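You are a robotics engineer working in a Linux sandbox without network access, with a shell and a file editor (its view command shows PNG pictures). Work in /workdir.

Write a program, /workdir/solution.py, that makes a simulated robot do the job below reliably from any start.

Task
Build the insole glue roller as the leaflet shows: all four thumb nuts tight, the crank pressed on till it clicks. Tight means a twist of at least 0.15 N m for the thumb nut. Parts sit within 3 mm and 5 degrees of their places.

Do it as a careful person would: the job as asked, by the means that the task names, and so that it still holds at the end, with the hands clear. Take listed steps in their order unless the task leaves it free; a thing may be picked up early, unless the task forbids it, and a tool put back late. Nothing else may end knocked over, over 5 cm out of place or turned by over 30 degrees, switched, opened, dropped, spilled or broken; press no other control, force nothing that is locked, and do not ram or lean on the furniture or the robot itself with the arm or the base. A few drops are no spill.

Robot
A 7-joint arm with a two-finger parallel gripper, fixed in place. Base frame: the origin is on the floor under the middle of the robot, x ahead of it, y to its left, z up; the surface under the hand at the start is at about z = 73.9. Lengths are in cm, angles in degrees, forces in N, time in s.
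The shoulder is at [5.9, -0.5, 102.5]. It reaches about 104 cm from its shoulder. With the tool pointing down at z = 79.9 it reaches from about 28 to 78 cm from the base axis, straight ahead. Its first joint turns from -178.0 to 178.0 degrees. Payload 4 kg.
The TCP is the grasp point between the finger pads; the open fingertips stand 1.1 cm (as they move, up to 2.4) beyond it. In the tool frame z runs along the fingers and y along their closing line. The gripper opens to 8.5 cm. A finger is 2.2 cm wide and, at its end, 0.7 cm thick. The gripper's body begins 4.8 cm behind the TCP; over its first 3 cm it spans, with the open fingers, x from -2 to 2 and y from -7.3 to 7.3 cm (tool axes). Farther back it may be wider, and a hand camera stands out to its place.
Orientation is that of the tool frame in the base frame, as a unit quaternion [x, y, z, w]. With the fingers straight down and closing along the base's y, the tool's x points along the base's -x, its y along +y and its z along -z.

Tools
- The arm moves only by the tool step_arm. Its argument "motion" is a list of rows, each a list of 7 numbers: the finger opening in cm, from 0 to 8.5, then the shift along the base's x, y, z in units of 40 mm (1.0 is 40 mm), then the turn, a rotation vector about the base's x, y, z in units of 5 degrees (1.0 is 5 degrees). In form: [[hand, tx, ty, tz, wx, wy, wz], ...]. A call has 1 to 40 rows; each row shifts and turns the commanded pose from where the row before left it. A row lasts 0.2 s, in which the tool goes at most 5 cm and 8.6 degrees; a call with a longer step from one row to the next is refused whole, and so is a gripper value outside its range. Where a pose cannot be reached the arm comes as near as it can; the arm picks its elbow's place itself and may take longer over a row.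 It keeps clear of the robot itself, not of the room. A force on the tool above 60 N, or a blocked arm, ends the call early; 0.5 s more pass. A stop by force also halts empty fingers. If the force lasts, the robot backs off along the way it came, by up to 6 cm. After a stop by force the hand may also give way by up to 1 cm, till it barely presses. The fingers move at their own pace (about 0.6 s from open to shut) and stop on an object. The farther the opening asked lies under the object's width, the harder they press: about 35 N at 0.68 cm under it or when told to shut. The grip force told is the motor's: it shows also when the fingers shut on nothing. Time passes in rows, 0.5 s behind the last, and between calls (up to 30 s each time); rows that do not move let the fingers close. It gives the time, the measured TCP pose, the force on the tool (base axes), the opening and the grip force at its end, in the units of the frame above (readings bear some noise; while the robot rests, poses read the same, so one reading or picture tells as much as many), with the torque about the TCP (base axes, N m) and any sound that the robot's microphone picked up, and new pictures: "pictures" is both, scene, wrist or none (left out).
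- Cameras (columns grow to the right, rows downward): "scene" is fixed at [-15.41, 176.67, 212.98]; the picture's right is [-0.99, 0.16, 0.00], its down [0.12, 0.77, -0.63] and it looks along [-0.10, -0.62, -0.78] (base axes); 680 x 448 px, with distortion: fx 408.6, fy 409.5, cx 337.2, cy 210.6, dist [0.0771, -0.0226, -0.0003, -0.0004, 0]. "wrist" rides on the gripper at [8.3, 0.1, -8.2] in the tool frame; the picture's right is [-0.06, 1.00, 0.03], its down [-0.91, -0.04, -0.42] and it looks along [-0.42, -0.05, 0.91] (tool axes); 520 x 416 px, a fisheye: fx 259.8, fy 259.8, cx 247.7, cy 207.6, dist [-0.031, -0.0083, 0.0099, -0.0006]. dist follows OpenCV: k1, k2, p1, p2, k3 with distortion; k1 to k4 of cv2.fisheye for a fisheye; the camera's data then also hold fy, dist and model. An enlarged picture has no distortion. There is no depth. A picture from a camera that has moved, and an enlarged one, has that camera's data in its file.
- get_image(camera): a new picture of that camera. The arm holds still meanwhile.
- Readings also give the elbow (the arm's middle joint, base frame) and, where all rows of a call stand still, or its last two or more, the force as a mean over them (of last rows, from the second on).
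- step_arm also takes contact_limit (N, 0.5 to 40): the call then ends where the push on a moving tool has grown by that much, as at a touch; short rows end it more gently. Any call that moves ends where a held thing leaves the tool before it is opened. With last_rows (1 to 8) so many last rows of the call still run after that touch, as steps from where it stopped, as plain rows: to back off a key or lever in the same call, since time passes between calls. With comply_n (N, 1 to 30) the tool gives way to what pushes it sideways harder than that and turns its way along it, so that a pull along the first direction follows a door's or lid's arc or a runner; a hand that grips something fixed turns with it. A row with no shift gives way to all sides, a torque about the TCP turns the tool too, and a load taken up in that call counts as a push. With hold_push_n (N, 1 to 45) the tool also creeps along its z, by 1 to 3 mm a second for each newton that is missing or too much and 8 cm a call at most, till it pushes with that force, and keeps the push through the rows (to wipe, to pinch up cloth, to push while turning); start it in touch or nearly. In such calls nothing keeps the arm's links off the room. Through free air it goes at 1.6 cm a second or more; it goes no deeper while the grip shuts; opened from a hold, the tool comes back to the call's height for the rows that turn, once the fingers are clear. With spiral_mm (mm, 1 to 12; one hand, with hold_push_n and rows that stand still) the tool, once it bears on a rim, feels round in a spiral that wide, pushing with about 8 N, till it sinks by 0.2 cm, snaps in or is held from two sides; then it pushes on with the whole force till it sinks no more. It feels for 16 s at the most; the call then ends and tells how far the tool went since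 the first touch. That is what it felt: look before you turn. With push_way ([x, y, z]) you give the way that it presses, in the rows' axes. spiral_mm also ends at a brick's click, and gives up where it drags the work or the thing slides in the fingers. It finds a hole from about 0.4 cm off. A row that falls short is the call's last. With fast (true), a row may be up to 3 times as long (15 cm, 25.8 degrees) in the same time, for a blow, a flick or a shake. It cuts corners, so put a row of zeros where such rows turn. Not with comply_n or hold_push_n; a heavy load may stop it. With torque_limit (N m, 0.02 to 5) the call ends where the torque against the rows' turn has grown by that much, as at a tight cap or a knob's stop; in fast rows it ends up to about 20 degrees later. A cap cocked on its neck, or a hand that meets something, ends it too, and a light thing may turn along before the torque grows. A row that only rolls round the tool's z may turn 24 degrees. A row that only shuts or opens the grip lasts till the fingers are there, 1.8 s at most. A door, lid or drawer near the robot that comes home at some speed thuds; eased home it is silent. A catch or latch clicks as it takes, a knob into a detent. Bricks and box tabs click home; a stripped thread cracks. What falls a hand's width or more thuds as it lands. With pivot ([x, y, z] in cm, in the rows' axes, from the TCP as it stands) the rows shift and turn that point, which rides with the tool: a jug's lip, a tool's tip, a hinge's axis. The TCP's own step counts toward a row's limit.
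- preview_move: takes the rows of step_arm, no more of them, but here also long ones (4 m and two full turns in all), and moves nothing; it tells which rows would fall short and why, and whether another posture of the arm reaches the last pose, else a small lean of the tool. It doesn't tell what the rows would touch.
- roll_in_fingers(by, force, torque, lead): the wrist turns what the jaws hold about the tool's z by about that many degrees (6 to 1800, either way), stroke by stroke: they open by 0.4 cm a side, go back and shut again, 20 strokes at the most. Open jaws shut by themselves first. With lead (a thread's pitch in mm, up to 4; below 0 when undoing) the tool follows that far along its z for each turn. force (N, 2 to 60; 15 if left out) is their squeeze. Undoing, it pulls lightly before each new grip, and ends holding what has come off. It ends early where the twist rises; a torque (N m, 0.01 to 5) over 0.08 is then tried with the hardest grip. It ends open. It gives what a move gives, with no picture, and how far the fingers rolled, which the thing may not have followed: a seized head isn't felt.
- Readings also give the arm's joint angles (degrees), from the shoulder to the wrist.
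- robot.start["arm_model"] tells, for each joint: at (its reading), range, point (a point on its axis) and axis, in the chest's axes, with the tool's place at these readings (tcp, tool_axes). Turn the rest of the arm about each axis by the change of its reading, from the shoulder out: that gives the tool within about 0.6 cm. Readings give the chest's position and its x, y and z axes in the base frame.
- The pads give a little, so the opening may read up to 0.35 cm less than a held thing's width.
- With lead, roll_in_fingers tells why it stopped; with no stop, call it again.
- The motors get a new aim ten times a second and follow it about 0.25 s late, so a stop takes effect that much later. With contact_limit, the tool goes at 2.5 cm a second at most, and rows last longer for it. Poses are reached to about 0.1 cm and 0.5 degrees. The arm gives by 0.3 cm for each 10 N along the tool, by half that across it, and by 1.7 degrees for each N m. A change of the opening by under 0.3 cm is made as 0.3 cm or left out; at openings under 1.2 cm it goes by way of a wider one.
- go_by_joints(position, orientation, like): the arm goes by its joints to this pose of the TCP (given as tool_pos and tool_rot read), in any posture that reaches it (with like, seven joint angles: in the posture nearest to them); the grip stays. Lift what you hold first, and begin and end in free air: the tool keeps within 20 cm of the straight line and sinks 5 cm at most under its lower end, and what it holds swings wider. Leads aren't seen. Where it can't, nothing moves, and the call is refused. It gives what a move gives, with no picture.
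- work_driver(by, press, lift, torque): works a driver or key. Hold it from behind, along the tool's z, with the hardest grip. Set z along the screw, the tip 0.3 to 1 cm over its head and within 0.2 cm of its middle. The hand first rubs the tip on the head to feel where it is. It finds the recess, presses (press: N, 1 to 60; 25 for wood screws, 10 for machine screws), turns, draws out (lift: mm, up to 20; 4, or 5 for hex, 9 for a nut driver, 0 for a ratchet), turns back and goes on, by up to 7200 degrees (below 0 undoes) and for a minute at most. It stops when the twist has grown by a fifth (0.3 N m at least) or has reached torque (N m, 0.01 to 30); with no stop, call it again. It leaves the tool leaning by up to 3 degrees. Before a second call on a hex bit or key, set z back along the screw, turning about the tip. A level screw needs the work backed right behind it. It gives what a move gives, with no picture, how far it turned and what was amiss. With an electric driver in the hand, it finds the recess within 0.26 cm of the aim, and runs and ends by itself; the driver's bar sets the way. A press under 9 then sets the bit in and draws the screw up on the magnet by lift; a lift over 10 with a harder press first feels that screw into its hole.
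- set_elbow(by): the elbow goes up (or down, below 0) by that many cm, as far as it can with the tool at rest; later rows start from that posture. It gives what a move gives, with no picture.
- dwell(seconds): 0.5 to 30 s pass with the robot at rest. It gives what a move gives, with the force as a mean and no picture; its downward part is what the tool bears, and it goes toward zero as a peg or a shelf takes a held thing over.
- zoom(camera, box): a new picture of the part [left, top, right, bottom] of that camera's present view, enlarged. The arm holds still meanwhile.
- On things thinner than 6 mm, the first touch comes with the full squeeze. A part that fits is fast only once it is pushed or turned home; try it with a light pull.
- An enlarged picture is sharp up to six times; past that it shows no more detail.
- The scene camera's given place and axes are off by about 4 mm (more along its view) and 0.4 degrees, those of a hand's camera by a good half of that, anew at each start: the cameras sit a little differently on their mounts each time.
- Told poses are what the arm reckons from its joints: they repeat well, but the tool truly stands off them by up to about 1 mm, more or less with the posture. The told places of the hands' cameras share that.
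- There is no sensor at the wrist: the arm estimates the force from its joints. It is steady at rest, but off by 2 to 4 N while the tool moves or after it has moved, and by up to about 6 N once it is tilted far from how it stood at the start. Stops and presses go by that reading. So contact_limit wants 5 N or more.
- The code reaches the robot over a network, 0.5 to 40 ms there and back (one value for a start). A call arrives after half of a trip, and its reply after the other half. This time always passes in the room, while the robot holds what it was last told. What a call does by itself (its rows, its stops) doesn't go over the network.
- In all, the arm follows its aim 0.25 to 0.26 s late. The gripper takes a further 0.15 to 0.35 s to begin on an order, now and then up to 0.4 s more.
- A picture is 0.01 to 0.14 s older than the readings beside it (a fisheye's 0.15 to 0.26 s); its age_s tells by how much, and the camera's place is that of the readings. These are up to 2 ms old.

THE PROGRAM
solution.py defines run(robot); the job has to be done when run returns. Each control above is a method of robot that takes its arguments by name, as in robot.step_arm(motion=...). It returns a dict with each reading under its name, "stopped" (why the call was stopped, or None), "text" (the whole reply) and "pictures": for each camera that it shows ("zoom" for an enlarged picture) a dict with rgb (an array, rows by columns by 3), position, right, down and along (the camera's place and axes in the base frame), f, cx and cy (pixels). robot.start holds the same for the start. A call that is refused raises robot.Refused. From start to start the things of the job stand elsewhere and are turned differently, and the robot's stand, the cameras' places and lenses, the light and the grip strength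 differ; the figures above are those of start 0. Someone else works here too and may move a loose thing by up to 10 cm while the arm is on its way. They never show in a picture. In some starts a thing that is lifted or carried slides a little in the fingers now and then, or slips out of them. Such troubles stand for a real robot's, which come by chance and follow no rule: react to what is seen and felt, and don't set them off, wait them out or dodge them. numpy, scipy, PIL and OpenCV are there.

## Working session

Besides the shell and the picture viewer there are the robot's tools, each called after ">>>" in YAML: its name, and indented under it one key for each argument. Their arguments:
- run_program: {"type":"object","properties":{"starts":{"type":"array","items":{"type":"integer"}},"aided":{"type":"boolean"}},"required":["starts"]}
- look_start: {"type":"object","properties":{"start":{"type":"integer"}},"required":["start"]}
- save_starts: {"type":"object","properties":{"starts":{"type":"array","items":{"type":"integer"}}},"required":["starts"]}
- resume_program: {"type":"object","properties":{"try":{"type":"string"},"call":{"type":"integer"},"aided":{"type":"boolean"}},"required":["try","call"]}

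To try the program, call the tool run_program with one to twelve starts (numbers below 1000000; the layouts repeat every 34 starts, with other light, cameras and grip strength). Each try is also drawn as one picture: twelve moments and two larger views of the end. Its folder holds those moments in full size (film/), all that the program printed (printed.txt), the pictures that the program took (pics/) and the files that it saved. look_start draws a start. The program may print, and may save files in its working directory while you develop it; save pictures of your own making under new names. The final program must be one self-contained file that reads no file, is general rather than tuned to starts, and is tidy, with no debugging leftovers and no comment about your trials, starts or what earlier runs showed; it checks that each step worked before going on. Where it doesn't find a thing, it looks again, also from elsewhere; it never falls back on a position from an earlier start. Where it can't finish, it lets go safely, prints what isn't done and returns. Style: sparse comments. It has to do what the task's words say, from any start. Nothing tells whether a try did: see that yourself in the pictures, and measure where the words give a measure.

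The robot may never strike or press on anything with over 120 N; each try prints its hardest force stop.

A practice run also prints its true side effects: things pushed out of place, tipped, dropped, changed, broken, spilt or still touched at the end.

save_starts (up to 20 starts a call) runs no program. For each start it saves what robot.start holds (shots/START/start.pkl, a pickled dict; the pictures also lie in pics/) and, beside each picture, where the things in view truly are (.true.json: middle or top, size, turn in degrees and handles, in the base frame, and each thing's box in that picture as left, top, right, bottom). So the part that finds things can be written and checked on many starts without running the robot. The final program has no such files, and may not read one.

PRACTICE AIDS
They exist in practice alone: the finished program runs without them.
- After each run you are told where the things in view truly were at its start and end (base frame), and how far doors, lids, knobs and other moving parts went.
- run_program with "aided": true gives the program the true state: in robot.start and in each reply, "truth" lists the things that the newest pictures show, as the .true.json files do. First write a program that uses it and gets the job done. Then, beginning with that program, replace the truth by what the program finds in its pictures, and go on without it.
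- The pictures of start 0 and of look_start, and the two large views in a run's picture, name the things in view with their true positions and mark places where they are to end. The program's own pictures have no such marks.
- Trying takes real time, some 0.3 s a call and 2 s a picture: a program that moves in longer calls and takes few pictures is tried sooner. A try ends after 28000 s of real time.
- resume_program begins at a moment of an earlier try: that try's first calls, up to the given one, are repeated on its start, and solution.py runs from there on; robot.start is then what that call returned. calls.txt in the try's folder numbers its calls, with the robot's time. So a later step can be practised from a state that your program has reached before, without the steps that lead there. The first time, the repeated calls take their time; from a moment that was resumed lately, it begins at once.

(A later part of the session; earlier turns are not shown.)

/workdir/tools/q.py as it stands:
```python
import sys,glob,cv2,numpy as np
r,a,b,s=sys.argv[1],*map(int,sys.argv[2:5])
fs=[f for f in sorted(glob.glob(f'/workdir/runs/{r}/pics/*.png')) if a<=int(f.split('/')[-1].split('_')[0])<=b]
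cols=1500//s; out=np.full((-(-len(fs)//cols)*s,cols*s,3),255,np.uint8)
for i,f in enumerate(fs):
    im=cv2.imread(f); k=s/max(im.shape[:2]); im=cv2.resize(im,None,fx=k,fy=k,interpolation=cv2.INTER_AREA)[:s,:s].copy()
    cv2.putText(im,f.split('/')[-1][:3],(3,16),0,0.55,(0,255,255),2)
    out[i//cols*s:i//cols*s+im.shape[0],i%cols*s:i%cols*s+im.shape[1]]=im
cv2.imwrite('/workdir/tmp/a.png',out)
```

View /workdir/runs/030_start5019/film.png

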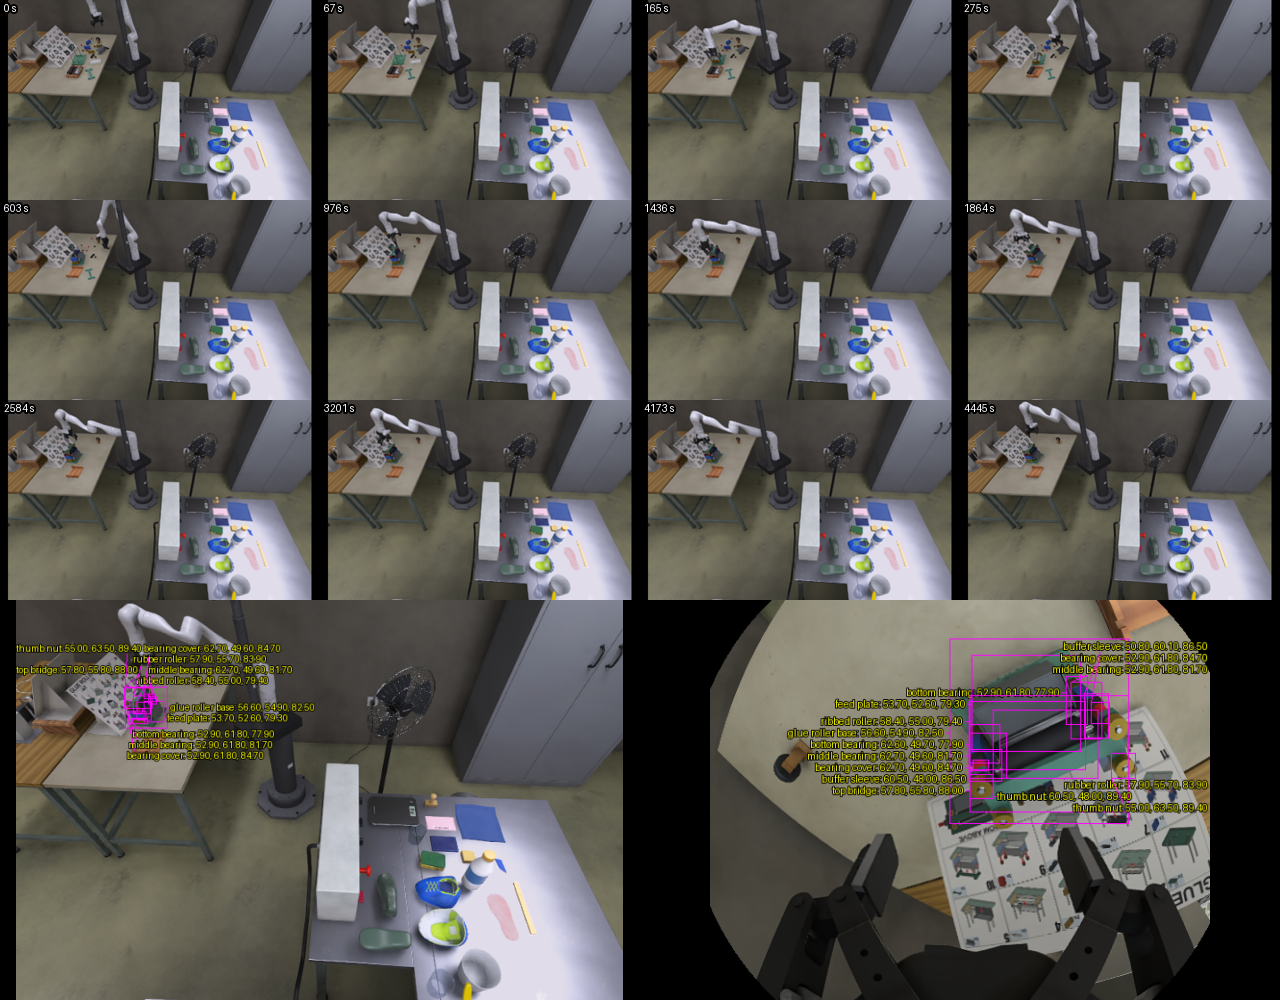

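```bash
cd /workdir; wc -l runs/030_start5019/calls.txt; grep -n -i "roll_in\|go_by\|elbow" runs/030_start5019/calls.txt | cut -c1-260 | head -80; head -5 runs/030_start5019/calls.txt | cut -c1-300
```

```text
1648 runs/030_start5019/calls.txt
416:416 975.8 s roll_in_fingers
418:418 1046.6 s roll_in_fingers
420:420 1094.7 s roll_in_fingers
446:446 1203.7 s roll_in_fingers
448:448 1275.5 s roll_in_fingers
450:450 1326.6 s roll_in_fingers
476:476 1436.3 s roll_in_fingers
478:478 1508.7 s roll_in_fingers
480:480 1557.4 s roll_in_fingers
506:506 1669.6 s roll_in_fingers
508:508 1737.0 s roll_in_fingers
615:615 1972.8 s go_by_joints
920:920 2791.0 s go_by_joints
1006:1006 3005.9 s go_by_joints
1192:1192 3426.6 s go_by_joints
1292:1292 3674.0 s go_by_joints
1431:1431 3991.1 s go_by_joints
1569:1569 4270.7 s go_by_joints
1 6.3 s step_arm
2 6.3 s zoom
3 10.9 s step_arm
4 10.9 s zoom
5 11.0 s zoom
```

```bash
cd /workdir; cat src/45_bench* src/50_arm* src/70_build*
```

```text
HEADROOM, LEEWAY = 1.8, 5.0
OVER_PARTS, OVER_POSTS, OVER_LEAFLET = 8.0, POST_TOP + HEADROOM, 36.0


class Bench:
    """What is known of the table: loose things, the parts built onto the base, and bare ground."""

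    def __init__(self, table):
        self.table, self.things, self.built, self.leaflet = table, [], [], []
        self.cells, self.explored, self.occupied = np.zeros((0, 2)), Area(), Area()

    def all(self, kind):
        return [thing for thing in self.things if thing.kind is kind]

    @property
    def base(self):
        return self.all(base)[0]

    @property
    def ground(self):
        return np.c_[self.cells, np.full(len(self.cells), self.table)]

    def sure_ground(self):
        """Bare spots, and how well they keep off the edges. The floor can look like the table, which is taken as
        sure only behind and beside the things on it."""
        beyond, front = self.occupied.beyond(self.ground), self.occupied.beyond(np.zeros((1, 3))).argmax()
        depth, outside = -beyond[:, front], np.maximum(beyond.max(1), 0)
        sure = (depth > 1) & (outside < 14)
        return self.ground[sure], np.minimum(depth - outside / 2, 12)[sure]

    def open_seats(self, kind):
        return [seat for seat in kind.seats if not any(seat is taken for _, taken in self.built)]

    def missing(self, kind):
        return (len(self.open_seats(kind)) if kind.seats else 1) - len(self.all(kind))

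    def add(self, thing):
        twins = [other for other in self.all(thing.kind) if norm(other.centre - thing.centre) < 1.2]
        self.things = [other for other in self.things if other not in twins] + [thing]
        self.explored.add(circle(thing.centre, 7))
        self.occupied.add(circle(thing.centre, 1))
        if self.missing(thing.kind) < 0:
            self.things.remove(min(self.all(thing.kind), key=lambda t: t.score))

    def bodies(self, near=0 * Z, within=np.inf, but=None):
        found = []
        for thing in self.things:
            if norm((thing.centre - near)[:2]) < within + thing.kind.shape.radius:
                found += thing.bodies[thing is but:]
                if thing.kind is base:
                    found += [(kind.shape, thing.pose @ seat) for kind, seat in self.built]
        return found

    def leaflet_points(self):
        """Points all through the tent that the leaflet forms with its back."""
        found = [NO_POINTS]
        for shape, pose in self.leaflet:
            front = apply(pose, shape.centre - 0.6 * Y + lattice(1.5, *np.diag(shape.high - shape.centre + 1.8)[::2]))
            away = np.cross(Z, pose[:3, 0])
            back = front + 2 * np.outer((apply(pose, shape.high) - front) @ away, away)
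            found += [sheet - drop * Z for sheet in (front, back) for drop in range(0, 33, 4)]
        points = np.vstack(found)
        return points[points[:, 2] > self.table]

    def under_leaflet(self, point):
        tent = self.leaflet_points()
        return ((norm((tent - point)[:, :2], axis=1) < 1.2) & (tent[:, 2] > self.table + 12)).any()

    def points(self, but=None):
        return np.vstack([self.leaflet_points()] + [apply(pose, shape.skin) for shape, pose in self.bodies(but=but)])

    def obstacles(self, near, but=None):
        points = self.points(but)
        return points[norm((points - near)[:, :2], axis=1) < 14 + 3 * (points[:, 2] - self.table)]

    def relief(self, floor, grow, shrink=0):
        """A function that gives the height of what stands at points, with its outlines grown and then shrunk."""
        def cells(points):
            return tuple(np.clip(points[..., k] + 150, 0, 299).astype(int) for k in (0, 1))

        heights, points = np.full((300, 300), floor), self.points()
        np.maximum.at(heights, cells(points), points[:, 2])
        heights = cv2.erode(cv2.dilate(heights, disc(grow)), disc(shrink))
        return lambda places: heights[cells(places)]

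    def skyline(self):
        """The relief that the hand has to pass over. Loose parts may have been moved anywhere."""
        tops = [thing.hull[:, 2].max() for thing in self.things if thing.kind.seats and not thing.hung]
        unseen = OVER_PARTS if sum(map(self.missing, KINDS)) > 1 else 2
        return self.relief(max(tops + [self.table + unseen]), 3)

    def overhang(self, points):
        """The shift by which points stand out too far beyond the explored area, where there may be a wall."""
        beyond = self.explored.beyond(points).max(0) - LEEWAY
        return max(0, beyond.max()) * self.explored.sides[beyond.argmax()] * (X + Y)

    def on_base(self, point):
        local = apply(inv(self.base.pose), point)
        return (np.abs(local - BASE.centre) < BASE.high - BASE.centre + 1.5)[:2].all()

    def seat_under(self, thing):
        """The open seat on which a thing has come to sit, or None. A nut stops where its thread begins."""
        for seat in self.open_seats(thing.kind):
            for off in inv(self.base.pose @ seat) @ thing.pose @ np.array(thing.kind.symmetries):
                if (norm(off[:2, 3]) < 0.35 and -0.4 < off[2, 3] < 0.4 + NUT_FREE * (thing.kind is nut)
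                        and off[2, 2] > 0.98 and off[0, 0] > 0.98):
                    return seat
        return None

    def stain(self, picture, kind):
        """Masks of what has this kind's colour and belongs to no known thing, and of where that cannot be told."""
        patch = Patch(picture, self.table, self.leaflet, self.ground)
        alike, known = [other.shape for other in KINDS + (stand,) if kind.resembles(other)], np.zeros_like(patch.view)
        for shape, pose in sorted(self.bodies(picture.eye, 55), key=lambda body: body[1][2, 3]):
            known[picture.silhouette(shape, pose)] = shape in alike
        coloured, known = np.any([patch.colours[colour] for colour in kind.colours], 0), grown(known, 2)
        return grown(shrunk(coloured & patch.view & ~known, 2), 3), (coloured & known) | ~picture.unblocked

    def blots(self, picture, mask, weights=1.0):
        """The outlines on the table of the mask's sizeable pieces, largest first."""
        per_cm = picture.f / (picture.eye[2] - self.table)
        labels = cv2.connectedComponents(shrunk(mask, int(0.4 * per_cm)).astype(np.uint8))[1]
        sizes = np.bincount(labels.ravel(), (weights * mask).ravel()) / per_cm ** 2
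        outlines = [picture.on_level(np.argwhere(labels == k)[:, ::-1], self.table)
                    for k in np.argsort(-sizes) if k and sizes[k] > 0.7]
        return [outline for outline in outlines if angle(outline.mean(0) - picture.eye, -Z) < 42]

    def explore(self, patch):
        """Adds the bare table in a wide picture to the explored area, and returns its square centimetres."""
        picture = patch.picture
        inner = shrunk(patch.colours["bare"], int(picture.f / (picture.eye[2] - self.table))) & patch.view
        cells = picture.on_level(np.argwhere(inner)[::3, ::-1], self.table)[:, :2]
        cells = np.rint(cells[norm(cells - picture.eye[:2], axis=1) < 40])
        self.explored.add(cells)
        return cells

    def strangers(self, picture):
        """Notes the bare table in a wide picture and returns the outlines of what else lies there unexplained."""
        patch = Patch(picture, self.table, self.bodies(picture.eye, 45) + self.leaflet, self.ground)
        self.cells = np.unique(np.vstack([self.cells, self.explore(patch)]), axis=0)
        return self.blots(picture, patch.view & ~patch.colours["bare"], 0.02 + ~grown(patch.colours["plain"], 2))

    def identify(self, picture, near, fallen):
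        rests = {kind: [shift(kind.stored_at * Z)] for kind in KINDS if self.open_seats(kind) or self.missing(kind)}
        for kind in fallen:
            rests[kind] += kind.rests[not kind.stored_at:]
        corners = picture.on_level(picture.size * list(itertools.product((0, 1), repeat=2)), self.table)
        known = self.bodies(near, max(22, norm(corners - near, axis=1).max() + 3))
        for thing in Patch(picture, self.table, known + self.leaflet, self.ground).explain(rests):
            if thing.kind.colour != "grey" or not self.under_leaflet(thing.centre):
                self.add(thing)


# ---------------------------------------------------------------- the arm

class Trouble(Exception):
    """A step did not work out."""


class Stuck(Trouble):
    """There is no next step."""


def lean_and_yaw(pose):
    lean = unit(np.cross(-Z, pose[:3, 2])) * angle(-Z, pose[:3, 2])
    return lean, bearing((turn(-lean) @ pose)[:3, 0])


def eased(steps):
    """Fractions of a move that starts and ends softly and goes no faster than in so many steps."""
    count = int(np.ceil(steps)) + 2
    pace = np.minimum(np.minimum(np.arange(1, count + 1), np.arange(count, 0, -1)), 3)
    return np.cumsum(pace) / pace.sum()


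def between(start, goal, fractions):
    way, spin = goal[:3, 3] - start[:3, 3], turn_between(start, goal)
    return [shift(t * way) @ turn(t * spin, start[:3, 3]) @ start for t in fractions]


def line(start, goal, pace):
    """A straight path at up to pace cm a row."""
    steps = max(norm(goal[:3, 3] - start[:3, 3]) / pace, norm(turn_between(start, goal)) / 8)
    return between(start, goal, eased(steps)) if steps > 1e-3 else [goal]


def camera_pose(data):
    pose = shift(data["position"])
    pose[:3, :3] = Rotation.from_matrix(np.c_[data["right"], data["down"], data["along"]]).as_matrix()
    return pose


class Arm:
    """Moves the hand to absolute poses and takes pictures with its camera."""

    def __init__(self, robot):
        self.robot, self.reading, self.heard = robot, robot.start, ""
        self.aim = self.pose
        self.grip = min(OPEN, self.opening)
        self.lens = robot.start["pictures"]["wrist"]
        self.told_mount = inv(self.pose) @ camera_pose(self.lens)
        self.mount = self.told_mount
        model = robot.start["arm_model"]
        joints = np.array(model["point"])
        self.shoulder = robot.start["chest position"] + np.r_[joints[0, :2], joints[1, 2]]
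        self.upper, self.fore, self.hand = norm(np.diff([*joints[1::2], model["tcp"]], axis=0), axis=1)

    @property
    def pose(self):
        pose = shift(self.reading["tool_pos"])
        pose[:3, :3] = Rotation.from_quat(self.reading["tool_rot"]).as_matrix()
        return pose

    @property
    def opening(self):
        return self.reading["opening"]

    @property
    def force(self):
        return np.array(self.reading["force"])

    @property
    def clicked(self):
        return "snap" in self.heard or "click" in self.heard

    def call(self, control, **arguments):
        reply = getattr(self.robot, control)(**arguments)
        if "tool_pos" in reply:
            self.reading = reply
        self.heard += str(reply.get("heard", ""))
        return reply

    def azimuth(self, point):
        return bearing(point - self.shoulder)

    def wrist(self, pose):
        return apply(pose, -self.hand * Z)

    def reaches(self, pose, spare=0.8):
        out = self.wrist(pose) - self.shoulder
        span = norm(out)
        if not 26 < span < self.upper + self.fore - spare or norm(out[:2]) < 20:
            return False
        bend = np.degrees(np.arccos(min(1, (span ** 2 + self.fore ** 2 - self.upper ** 2) / (2 * span * self.fore))))
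        return angle(out, pose[:3, 2]) - 0.7 * bend < 113

    def leaned(self, pose, pivot=0.0):
        """The pose, leaned about a point on the tool's axis as far as it takes to bring the wrist in reach."""
        for _ in range(80):
            out = self.wrist(pose) - self.shoulder
            if norm(out) < self.upper + self.fore - 0.5:
                break
            pose = turn(0.5 * unit(np.cross(pose[:3, 2], out)), apply(pose, pivot * Z)) @ pose
        return pose

    def twist(self, pose):
        """About how far the last joint stands from the middle of its range in this pose."""
        here = self.reading["joint angles"][6] - lean_and_yaw(self.aim)[1] + self.azimuth(self.wrist(self.aim))
        return wrap(here + lean_and_yaw(pose)[1] - self.azimuth(self.wrist(pose)))

    def rows(self, poses):
        return [np.r_[self.grip, (b[:3, 3] - a[:3, 3]) / 4, turn_between(a, b) / 5].tolist()
                for a, b in zip(poses, poses[1:])]

    def can_follow(self, poses):
        few = [self.leaned(pose) for pose in poses[::-1][::len(poses) // 40 + 1][::-1]]
        return "every row is in reach" in self.call("preview_move", motion=self.rows([self.aim] + few))["text"]

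    def follow(self, poses, **options):
        """Goes through the poses, one a row. Returns why it stopped early, or None."""
        steps = [self.aim]
        for pose in map(self.leaned, poses):
            count = 1 + int(max(norm(pose[:3, 3] - steps[-1][:3, 3]) / 4.9, norm(turn_between(steps[-1], pose)) / 8.5))
            steps += between(steps[-1], pose, np.arange(1, count + 1) / count)
        for first in range(0, len(steps) - 1, 40):
            aim = steps[first:first + 41][-1]
            reply = self.call("step_arm", motion=self.rows(steps[first:first + 41]), **options)
            short = "out of reach" in reply["text"] or norm(self.pose[:3, 3] - aim[:3, 3]) > 2 + norm(self.force) / 12
            self.aim = self.pose if reply["stopped"] or short else aim
            if reply["stopped"] or short:
                return reply["stopped"] or "the pose is out of reach"
        return None

    def swing(self, start, goal, pace, laps):
        """A path round the robot that turns the hand the way its last joint allows."""
        ends = []
        for pose in start, goal:
            lean, yaw = lean_and_yaw(pose)
            out = pose[:3, 3] - self.shoulder
            ends.append(np.r_[norm(out[:2]), bearing(out), out[2], yaw, apply(turn(-bearing(out) * Z), lean)])
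        a, b = ends
        b[3] += 360 * round(laps + (a[3] + self.twist(goal) - self.twist(start) + b[1] - a[1] - b[3]) / 360)
        length = norm([b[0] - a[0], np.radians(b[1] - a[1]) * max(a[0], b[0]), b[2] - a[2]])
        spin = abs(b[3] - a[3]) + norm(b[4:] - a[4:]) + abs(b[1] - a[1]) * np.radians(max(norm(a[4:]), norm(b[4:])))
        states = [a + t * (b - a) for t in eased(max(length / pace, spin / 8.3))]
        return [shift(self.shoulder + s[0] * heading(s[1]) + s[2] * Z) @ turn(apply(turn(s[1] * Z), s[4:]))
                @ turn(s[3] * Z) @ DOWN for s in states]

    def go(self, poses, **options):
        stop = self.follow(poses, **options)
        if stop:
            raise Trouble(stop)

    def move(self, goal, pace=3.0, rest=0):
        self.go(line(self.aim, goal, pace) + [goal] * rest)

    def feel(self, path, limit=8):
        """Follows a straight path till it meets something. The force reading drifts, so an early stop is retried."""
        def left(pose):
            return norm(path[-1][:3, 3] - pose[:3, 3])

        stopped_at = np.inf
        while self.follow(path, contact_limit=limit):
            if left(self.pose) < 0.55 or left(self.pose) > stopped_at - 0.3:
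                return True
            stopped_at = left(self.pose)
            onward = [pose for pose in path if left(pose) < stopped_at - 0.5]
            path = line(self.aim, onward[0], 0.16) + onward[1:]
        return False

    def lower(self, goal, via=None, slow=0.5, beyond=0.0, limit=8):
        """Goes down to goal, or a little beyond, the last part slowly. Tells whether it has met something."""
        path = [self.aim] if via is None else line(self.aim, via, 0.5)
        end = shift(-beyond * Z) @ goal
        near = between(end, path[-1], [min(1, (slow + max(beyond, 0)) / (path[-1][2, 3] - end[2, 3]))])[0]
        return self.feel(path + line(path[-1], near, 0.5) + line(near, end, 0.16), limit)

    def touch_height(self):
        """After a stop by contact the hand rests this little above what it has met."""
        return self.call("dwell", seconds=0.5)["tool_pos"][2] - 0.1

    def settle(self):
        """In free air the aim follows the pose reached, so that no drift builds up; a little is only friction."""
        drifted = norm(self.aim[:3, 3] - self.pose[:3, 3]) > 0.25 or norm(turn_between(self.pose, self.aim)) > 1.2
        self.aim = between(self.aim, self.pose, [1 if drifted else 0.3])[0]

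    @property
    def contorted(self):
        return abs(self.reading["joint angles"][2]) > 100

    def straighten(self):
        """Takes the same pose in the plain posture, with the elbow up."""
        like = [self.azimuth(self.wrist(self.pose)), 30, 0, 80, 0, 60, self.twist(self.pose)]
        with suppress(self.robot.Refused):
            self.call("go_by_joints", position=self.reading["tool_pos"], orientation=self.reading["tool_rot"],
                      like=[float(value) for value in like])
            self.aim = self.pose

    def set_grip(self, opening, rows=3):
        self.grip = float(np.clip(opening, 0, OPEN))
        self.follow([self.aim] * rows)

    def grasp(self, opening):
        """Shuts the fingers till they stand still; on a soft part they rebound for a while."""
        for _ in range(5):
            before = self.opening
            self.set_grip(opening, 4)
            if abs(self.opening - before) < 0.07:
                return

    def roll(self, by, torque):
        """Turns a nut between the fingers. Tells whether the twist has risen to torque."""
        reply = self.call("roll_in_fingers", by=by, force=15, torque=torque, lead=float(np.sign(by)) * PITCH_MM)
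        self.aim, self.grip = self.pose, min(OPEN, self.opening)
        log('  rolled', reply.get('fingers rolled'), reply.get('strokes'), reply['stopped'], self.opening)
        return "rose to the torque" in (reply["stopped"] or "")

    def picture(self, data):
        tool = camera_pose(data) @ inv(self.told_mount)
        return Picture(np.asarray(data["rgb"]), tool @ self.mount, data["f"], (data["cx"], data["cy"]),
                       data.get("dist"), [(gripper_shape(round(self.opening, 1)), tool)])

    def enlarge(self, low, high):
        frame = np.clip([low, high], 0, self.lens["rgb"].shape[1::-1]).astype(int).ravel().tolist()
        return self.picture(self.call("zoom", camera="wrist", box=frame)["pictures"]["zoom"])

    def look(self):
        """A wide picture without distortion."""
        centre = np.array([self.lens["cx"], self.lens["cy"]])
        return self.enlarge(centre - 0.66 * self.lens["f"], centre + 0.66 * self.lens["f"])

    def zoom(self, points, border=12):
        """An enlarged picture that holds the points, as far as they are in view."""
        view = self.picture(self.lens)
        view.pose = self.pose @ self.mount
        pixels = np.clip(view.project(points), view.centre - 0.7 * view.f, view.centre + 0.7 * view.f)
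        middle, half = (pixels.max(0) + pixels.min(0)) / 2, np.maximum(np.ptp(pixels, axis=0) / 2 + border, 44)
        return self.enlarge(middle - half, middle + half)


# ---------------------------------------------------------------- handling parts

class Handler(Scout):
    """Takes parts, carries them and puts them down."""

    def take(self, plan):
        """Returns False where the plan has to be made anew because something has been moved."""
        arm, bench, thing, grip = self.arm, self.bench, plan.pick.target, plan.grip
        kind, hold, back = thing.kind, inv(thing.pose) @ plan.pick.tool, shift(thing.draw)
        arm.grip = OPEN
        self.travel(back @ plan.pick.tool)
        if self.observe():
            return False
        height = OVER_POSTS if bench.on_base(thing.centre) else OVER_PARTS
        arm.move(self.raised(back @ plan.pick.tool, height), 2, rest=2)
        if not self.relocate(thing):
            bench.things.remove(thing)
        tool = thing.pose @ hold
        if thing not in bench.things or norm((tool - plan.pick.tool)[:3] * (4, 4, 4, 1)) > 0.5:
            return False
        thing.checked = False
        arm.grip = min(OPEN, grip.width + 2 * plan.pick.gap)
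        above = poised(back @ tool)
        arm.move(self.raised(above, height), rest=2)
        if arm.lower(back @ tool, above) or (thing.hung and arm.feel(line(arm.aim, tool, 0.3))):
            raise Trouble(f"the hand met something on its way to the {kind.name}")
        arm.grasp(grip.width - kind.squeeze)
        bench.things.remove(thing)
        bench.things += [Thing(stand, pose, bench.table) for _, pose in thing.bodies[1:] if not bench.all(stand)]
        self.load, self.grip, self.origin = kind, grip, tool @ inv(grip.pose)
        self.check_hold()
        self.seen = self.load_seen()
        self.regripping = kind.oblong and self.seen is None and not self.regripping
        if self.regripping:
            self.let_go(plan.pick.gap)
            raise Trouble(f"the {kind.name} is not held where it should be")
        if thing.hung and arm.feel(line(arm.aim, back @ tool, 0.3), 15):
            raise Trouble(f"the {kind.name} does not come off its peg")
        return True

    def holds(self):
        """A soft part hardly shows in the grip force; then the camera tells."""
        if not self.load or not -min(0.35, 0.6 * self.grip.width) < self.arm.opening - self.grip.width < 0.35:
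            return False
        return self.arm.reading["gripper_force"] > 2 or self.load_seen(0.7) is not None

    def check_hold(self):
        if not self.holds():
            raise Trouble(f"the {self.load.name} is not in the fingers")

    def load_seen(self, least=0.45):
        """Where the camera sees the load in the tool's frame, or None."""
        arm, shape = self.arm, self.load.shape
        pose, axes = arm.pose @ inv(self.grip.pose), arm.pose[:3, :3]
        picture = arm.zoom(apply(pose, shape.hull), 25)
        slid = picture.search(shape, pose, lattice(0.12, 1.5 * axes[:, 0], 1.5 * axes[:, 2]),
                              np.outer(np.arange(-30, 31, 3), axes[:, 1]), 0.15)[1]
        slack = (0.5, 0.1, 0.5, 0 if self.load.rolls else 1, 10, 0.3)
        poses = [fit([picture], shape, start, slack, axes) for start in (pose, slid)]
        scores = [picture.support(shape, found) + 0.06 * (found is poses[0]) for found in poses]
        seen = poses[np.argmax(scores)]
        log('  inhand', apply(inv(arm.pose) @ seen, shape.centre) - apply(inv(arm.pose) @ pose, shape.centre), turn_between(pose, seen) @ axes, np.array(scores), arm.opening, arm.reading['gripper_force'])
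        return inv(arm.pose) @ seen if max(scores) > least else None

    def look_at_load(self):
        """Corrects the grip by how far the part has slid since it was last seen. Slides go mostly downward,
        and the camera judges depth poorly."""
        self.check_hold()
        shape, then, now = self.load.shape, self.seen, self.load_seen()
        if then is None or now is None:
            self.seen = then if now is None else now
            return
        centre = apply(then, shape.centre)
        tip = min((turn_between(pose, now)[1] for pose in (then, inv(self.grip.pose))), key=abs)
        tip *= abs(tip) > 1 + 6 / shape.radius
        tipped = turn(tip * Y, (fingertip(self.grip.width) - 0.6) * Z)
        up, ray = self.arm.pose[2, :3], unit(centre - self.arm.mount[:3, 3])
        likely = 0.08 ** 2 * np.diag(X + Z) + 0.5 ** 2 * np.outer(up, up)
        noise = 0.04 ** 2 * np.eye(3) + (0.8 / shape.radius) ** 2 * np.outer(ray, ray)
        slide = likely @ np.linalg.solve(likely + noise, apply(now, shape.centre) - apply(tipped, centre))
        if norm(slide) > 0.1 or tip:
            log('  SLID', slide, tip)
            self.seen = now
            self.grip = self.grip._replace(pose=self.grip.pose @ inv(shift(slide) @ tipped))

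    def let_go(self, gap):
        arm = self.arm
        arm.set_grip(max(arm.opening, self.grip.width if self.load else 0) + 2 * gap, 5)
        self.load = None
        arm.move(shift(1.5 * Z) @ arm.aim, 0.6)
        arm.move(self.raised(arm.aim), 2)

    def set_down(self, stop, sure=True):
        arm, kind = self.arm, self.load
        pose = stop.tool @ inv(self.grip.pose)
        self.travel(shift(3 * Z) @ stop.tool, 3)
        self.look_at_load()
        arm.move(self.raised(shift(2 * Z) @ pose @ self.grip.pose, 2), 1)
        arm.lower(pose @ self.grip.pose, beyond=-stop.drop or 0.3, limit=6)
        self.check_hold()
        self.let_go(stop.gap)
        self.bench.add(Thing(kind, stop.target, self.bench.table, checked=sure and not stop.drop))

    def shove(self, thing):
        arm, stroke = self.arm, self.planner.shove(thing)
        self.bench.things.remove(thing)
        if not stroke:
            raise Stuck(f"the {thing.kind.name} cannot be got at")
        arm.grip = RAKE
        self.travel(stroke[0])
        if not arm.lower(stroke[0]):
            arm.feel(line(arm.aim, stroke[1], 0.4), 10)
        self.let_go(0)

    def resting_places(self, kind):
        """A free spot on the table for each face of the load, and at last the place from which it came."""
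        for rest in () if kind.rolls else kind.rests:
            yield self.planner.park(kind, self.grip, self.planner.free_spots(kind, self.arm.aim[:3, 3]), rest)
        yield Stop(0, self.origin @ self.grip.pose, self.origin, 0.4, 0)

    def free_hand(self):
        """After trouble: puts down what the fingers still hold, or else opens them, and lifts the hand."""
        for stop in self.resting_places(self.load) if self.holds() else ():
            if stop is not NOWHERE:
                with suppress(Trouble):
                    self.set_down(stop, sure=False)
                if not self.holds():
                    break
        with suppress(Trouble):
            self.let_go(0.4)
```

```bash
cd /workdir; sed -n 470,540p runs/030_start5019/calls.txt | tr '\n' ';'; ls runs/030_start5019/pics | grep png | sort -n | sed -n 165,215p | tr '\n' ' '; ls runs/030_start5019/film
```

```text
470 1365.3 s step_arm;471 1367.7 s step_arm;472 1367.7 s zoom;473 1371.3 s step_arm;474 1371.3 s zoom;475 1374.5 s step_arm;476 1436.3 s roll_in_fingers;477 1436.3 s zoom;478 1508.7 s roll_in_fingers;479 1508.7 s zoom;480 1557.4 s roll_in_fingers;481 1557.4 s zoom;482 1559.0 s step_arm;483 1560.5 s step_arm;484 1561.6 s step_arm;485 1568.3 s step_arm;486 1568.3 s zoom;487 1570.8 s step_arm;488 1570.8 s zoom;489 1572.4 s step_arm;490 1577.9 s step_arm;491 1579.6 s step_arm;492 1580.9 s step_arm;493 1580.9 s zoom;494 1587.1 s step_arm;495 1587.1 s zoom;496 1588.3 s step_arm;497 1594.0 s step_arm;498 1595.7 s step_arm;499 1597.2 s step_arm;500 1598.3 s step_arm;501 1600.4 s step_arm;502 1600.4 s zoom;503 1604.0 s step_arm;504 1604.0 s zoom;505 1607.4 s step_arm;506 1669.6 s roll_in_fingers;507 1669.6 s zoom;508 1737.0 s roll_in_fingers;509 1737.0 s zoom;510 1739.0 s step_arm;511 1740.6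 s step_arm;512 1741.8 s step_arm;513 1744.9 s step_arm;514 1745.0 s zoom;515 1745.1 s zoom;516 1751.9 s step_arm;517 1751.9 s zoom;518 1752.0 s zoom;519 1754.7 s step_arm;520 1754.7 s zoom;521 1754.8 s zoom;522 1763.2 s step_arm;523 1763.2 s zoom;524 1763.3 s zoom;525 1763.3 s preview_move;526 1766.0 s step_arm;527 1766.0 s zoom;528 1766.1 s zoom;529 1781.4 s step_arm;530 1781.5 s zoom;531 1781.6 s zoom;532 1781.9 s zoom;533 1789.8 s step_arm;534 1789.8 s zoom;535 1793.4 s step_arm;536 1793.4 s zoom;537 1800.4 s step_arm;538 1800.4 s zoom;539 1800.5 s zoom;540 1800.5 s preview_move;563_zoom.png 565_zoom.png 570_zoom.png 571_zoom.png 573_zoom.png 574_zoom.png 576_zoom.png 577_zoom.png 580_zoom.png 581_zoom.png 584_zoom.png 585_zoom.png 587_zoom.png 588_zoom.png 589_zoom.png 591_zoom.png 593_zoom.png 595_zoom.png 596_zoom.png 599_zoom.png 602_zoom.png 603_zoom.png 604_zoom.png 606_zoom.png 607_zoom.png 609_zoom.png 613_zoom.png 615_zoom.png 616_zoom.png 617_zoom.png 619_zoom.png 620_zoom.png 622_zoom.png 623_zoom.png 626_zoom.png 627_zoom.png 630_zoom.png 631_zoom.png 633_zoom.png 635_zoom.png 640_zoom.png 646_zoom.png 647_zoom.png 648_zoom.png 650_zoom.png 651_zoom.png 653_zoom.png 654_zoom.png 656_zoom.png 657_zoom.png 660_zoom.png 00_0s.png
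01_67s.png
02_165s.png
03_275s.png
04_603s.png
05_976s.png
06_1436s.png
07_1864s.png
08_2584s.png
09_3201s.png
10_4173s.png
11_4445s.png
```

```bash
cd /workdir; python tools/q.py 030_start5019 465 520 300; ls runs/030_start5019/pics | grep png | sort -n | awk -F_ '$1>=465 && $1<=520' | tr '\n' ' '
```

```text
465_zoom.png 468_zoom.png 470_zoom.png 476_zoom.png 478_zoom.png 483_zoom.png 485_zoom.png 492_zoom.png 494_zoom.png 498_zoom.png 501_zoom.png 503_zoom.png 508_zoom.png 510_zoom.png 516_zoom.png 518_zoom.png 
```

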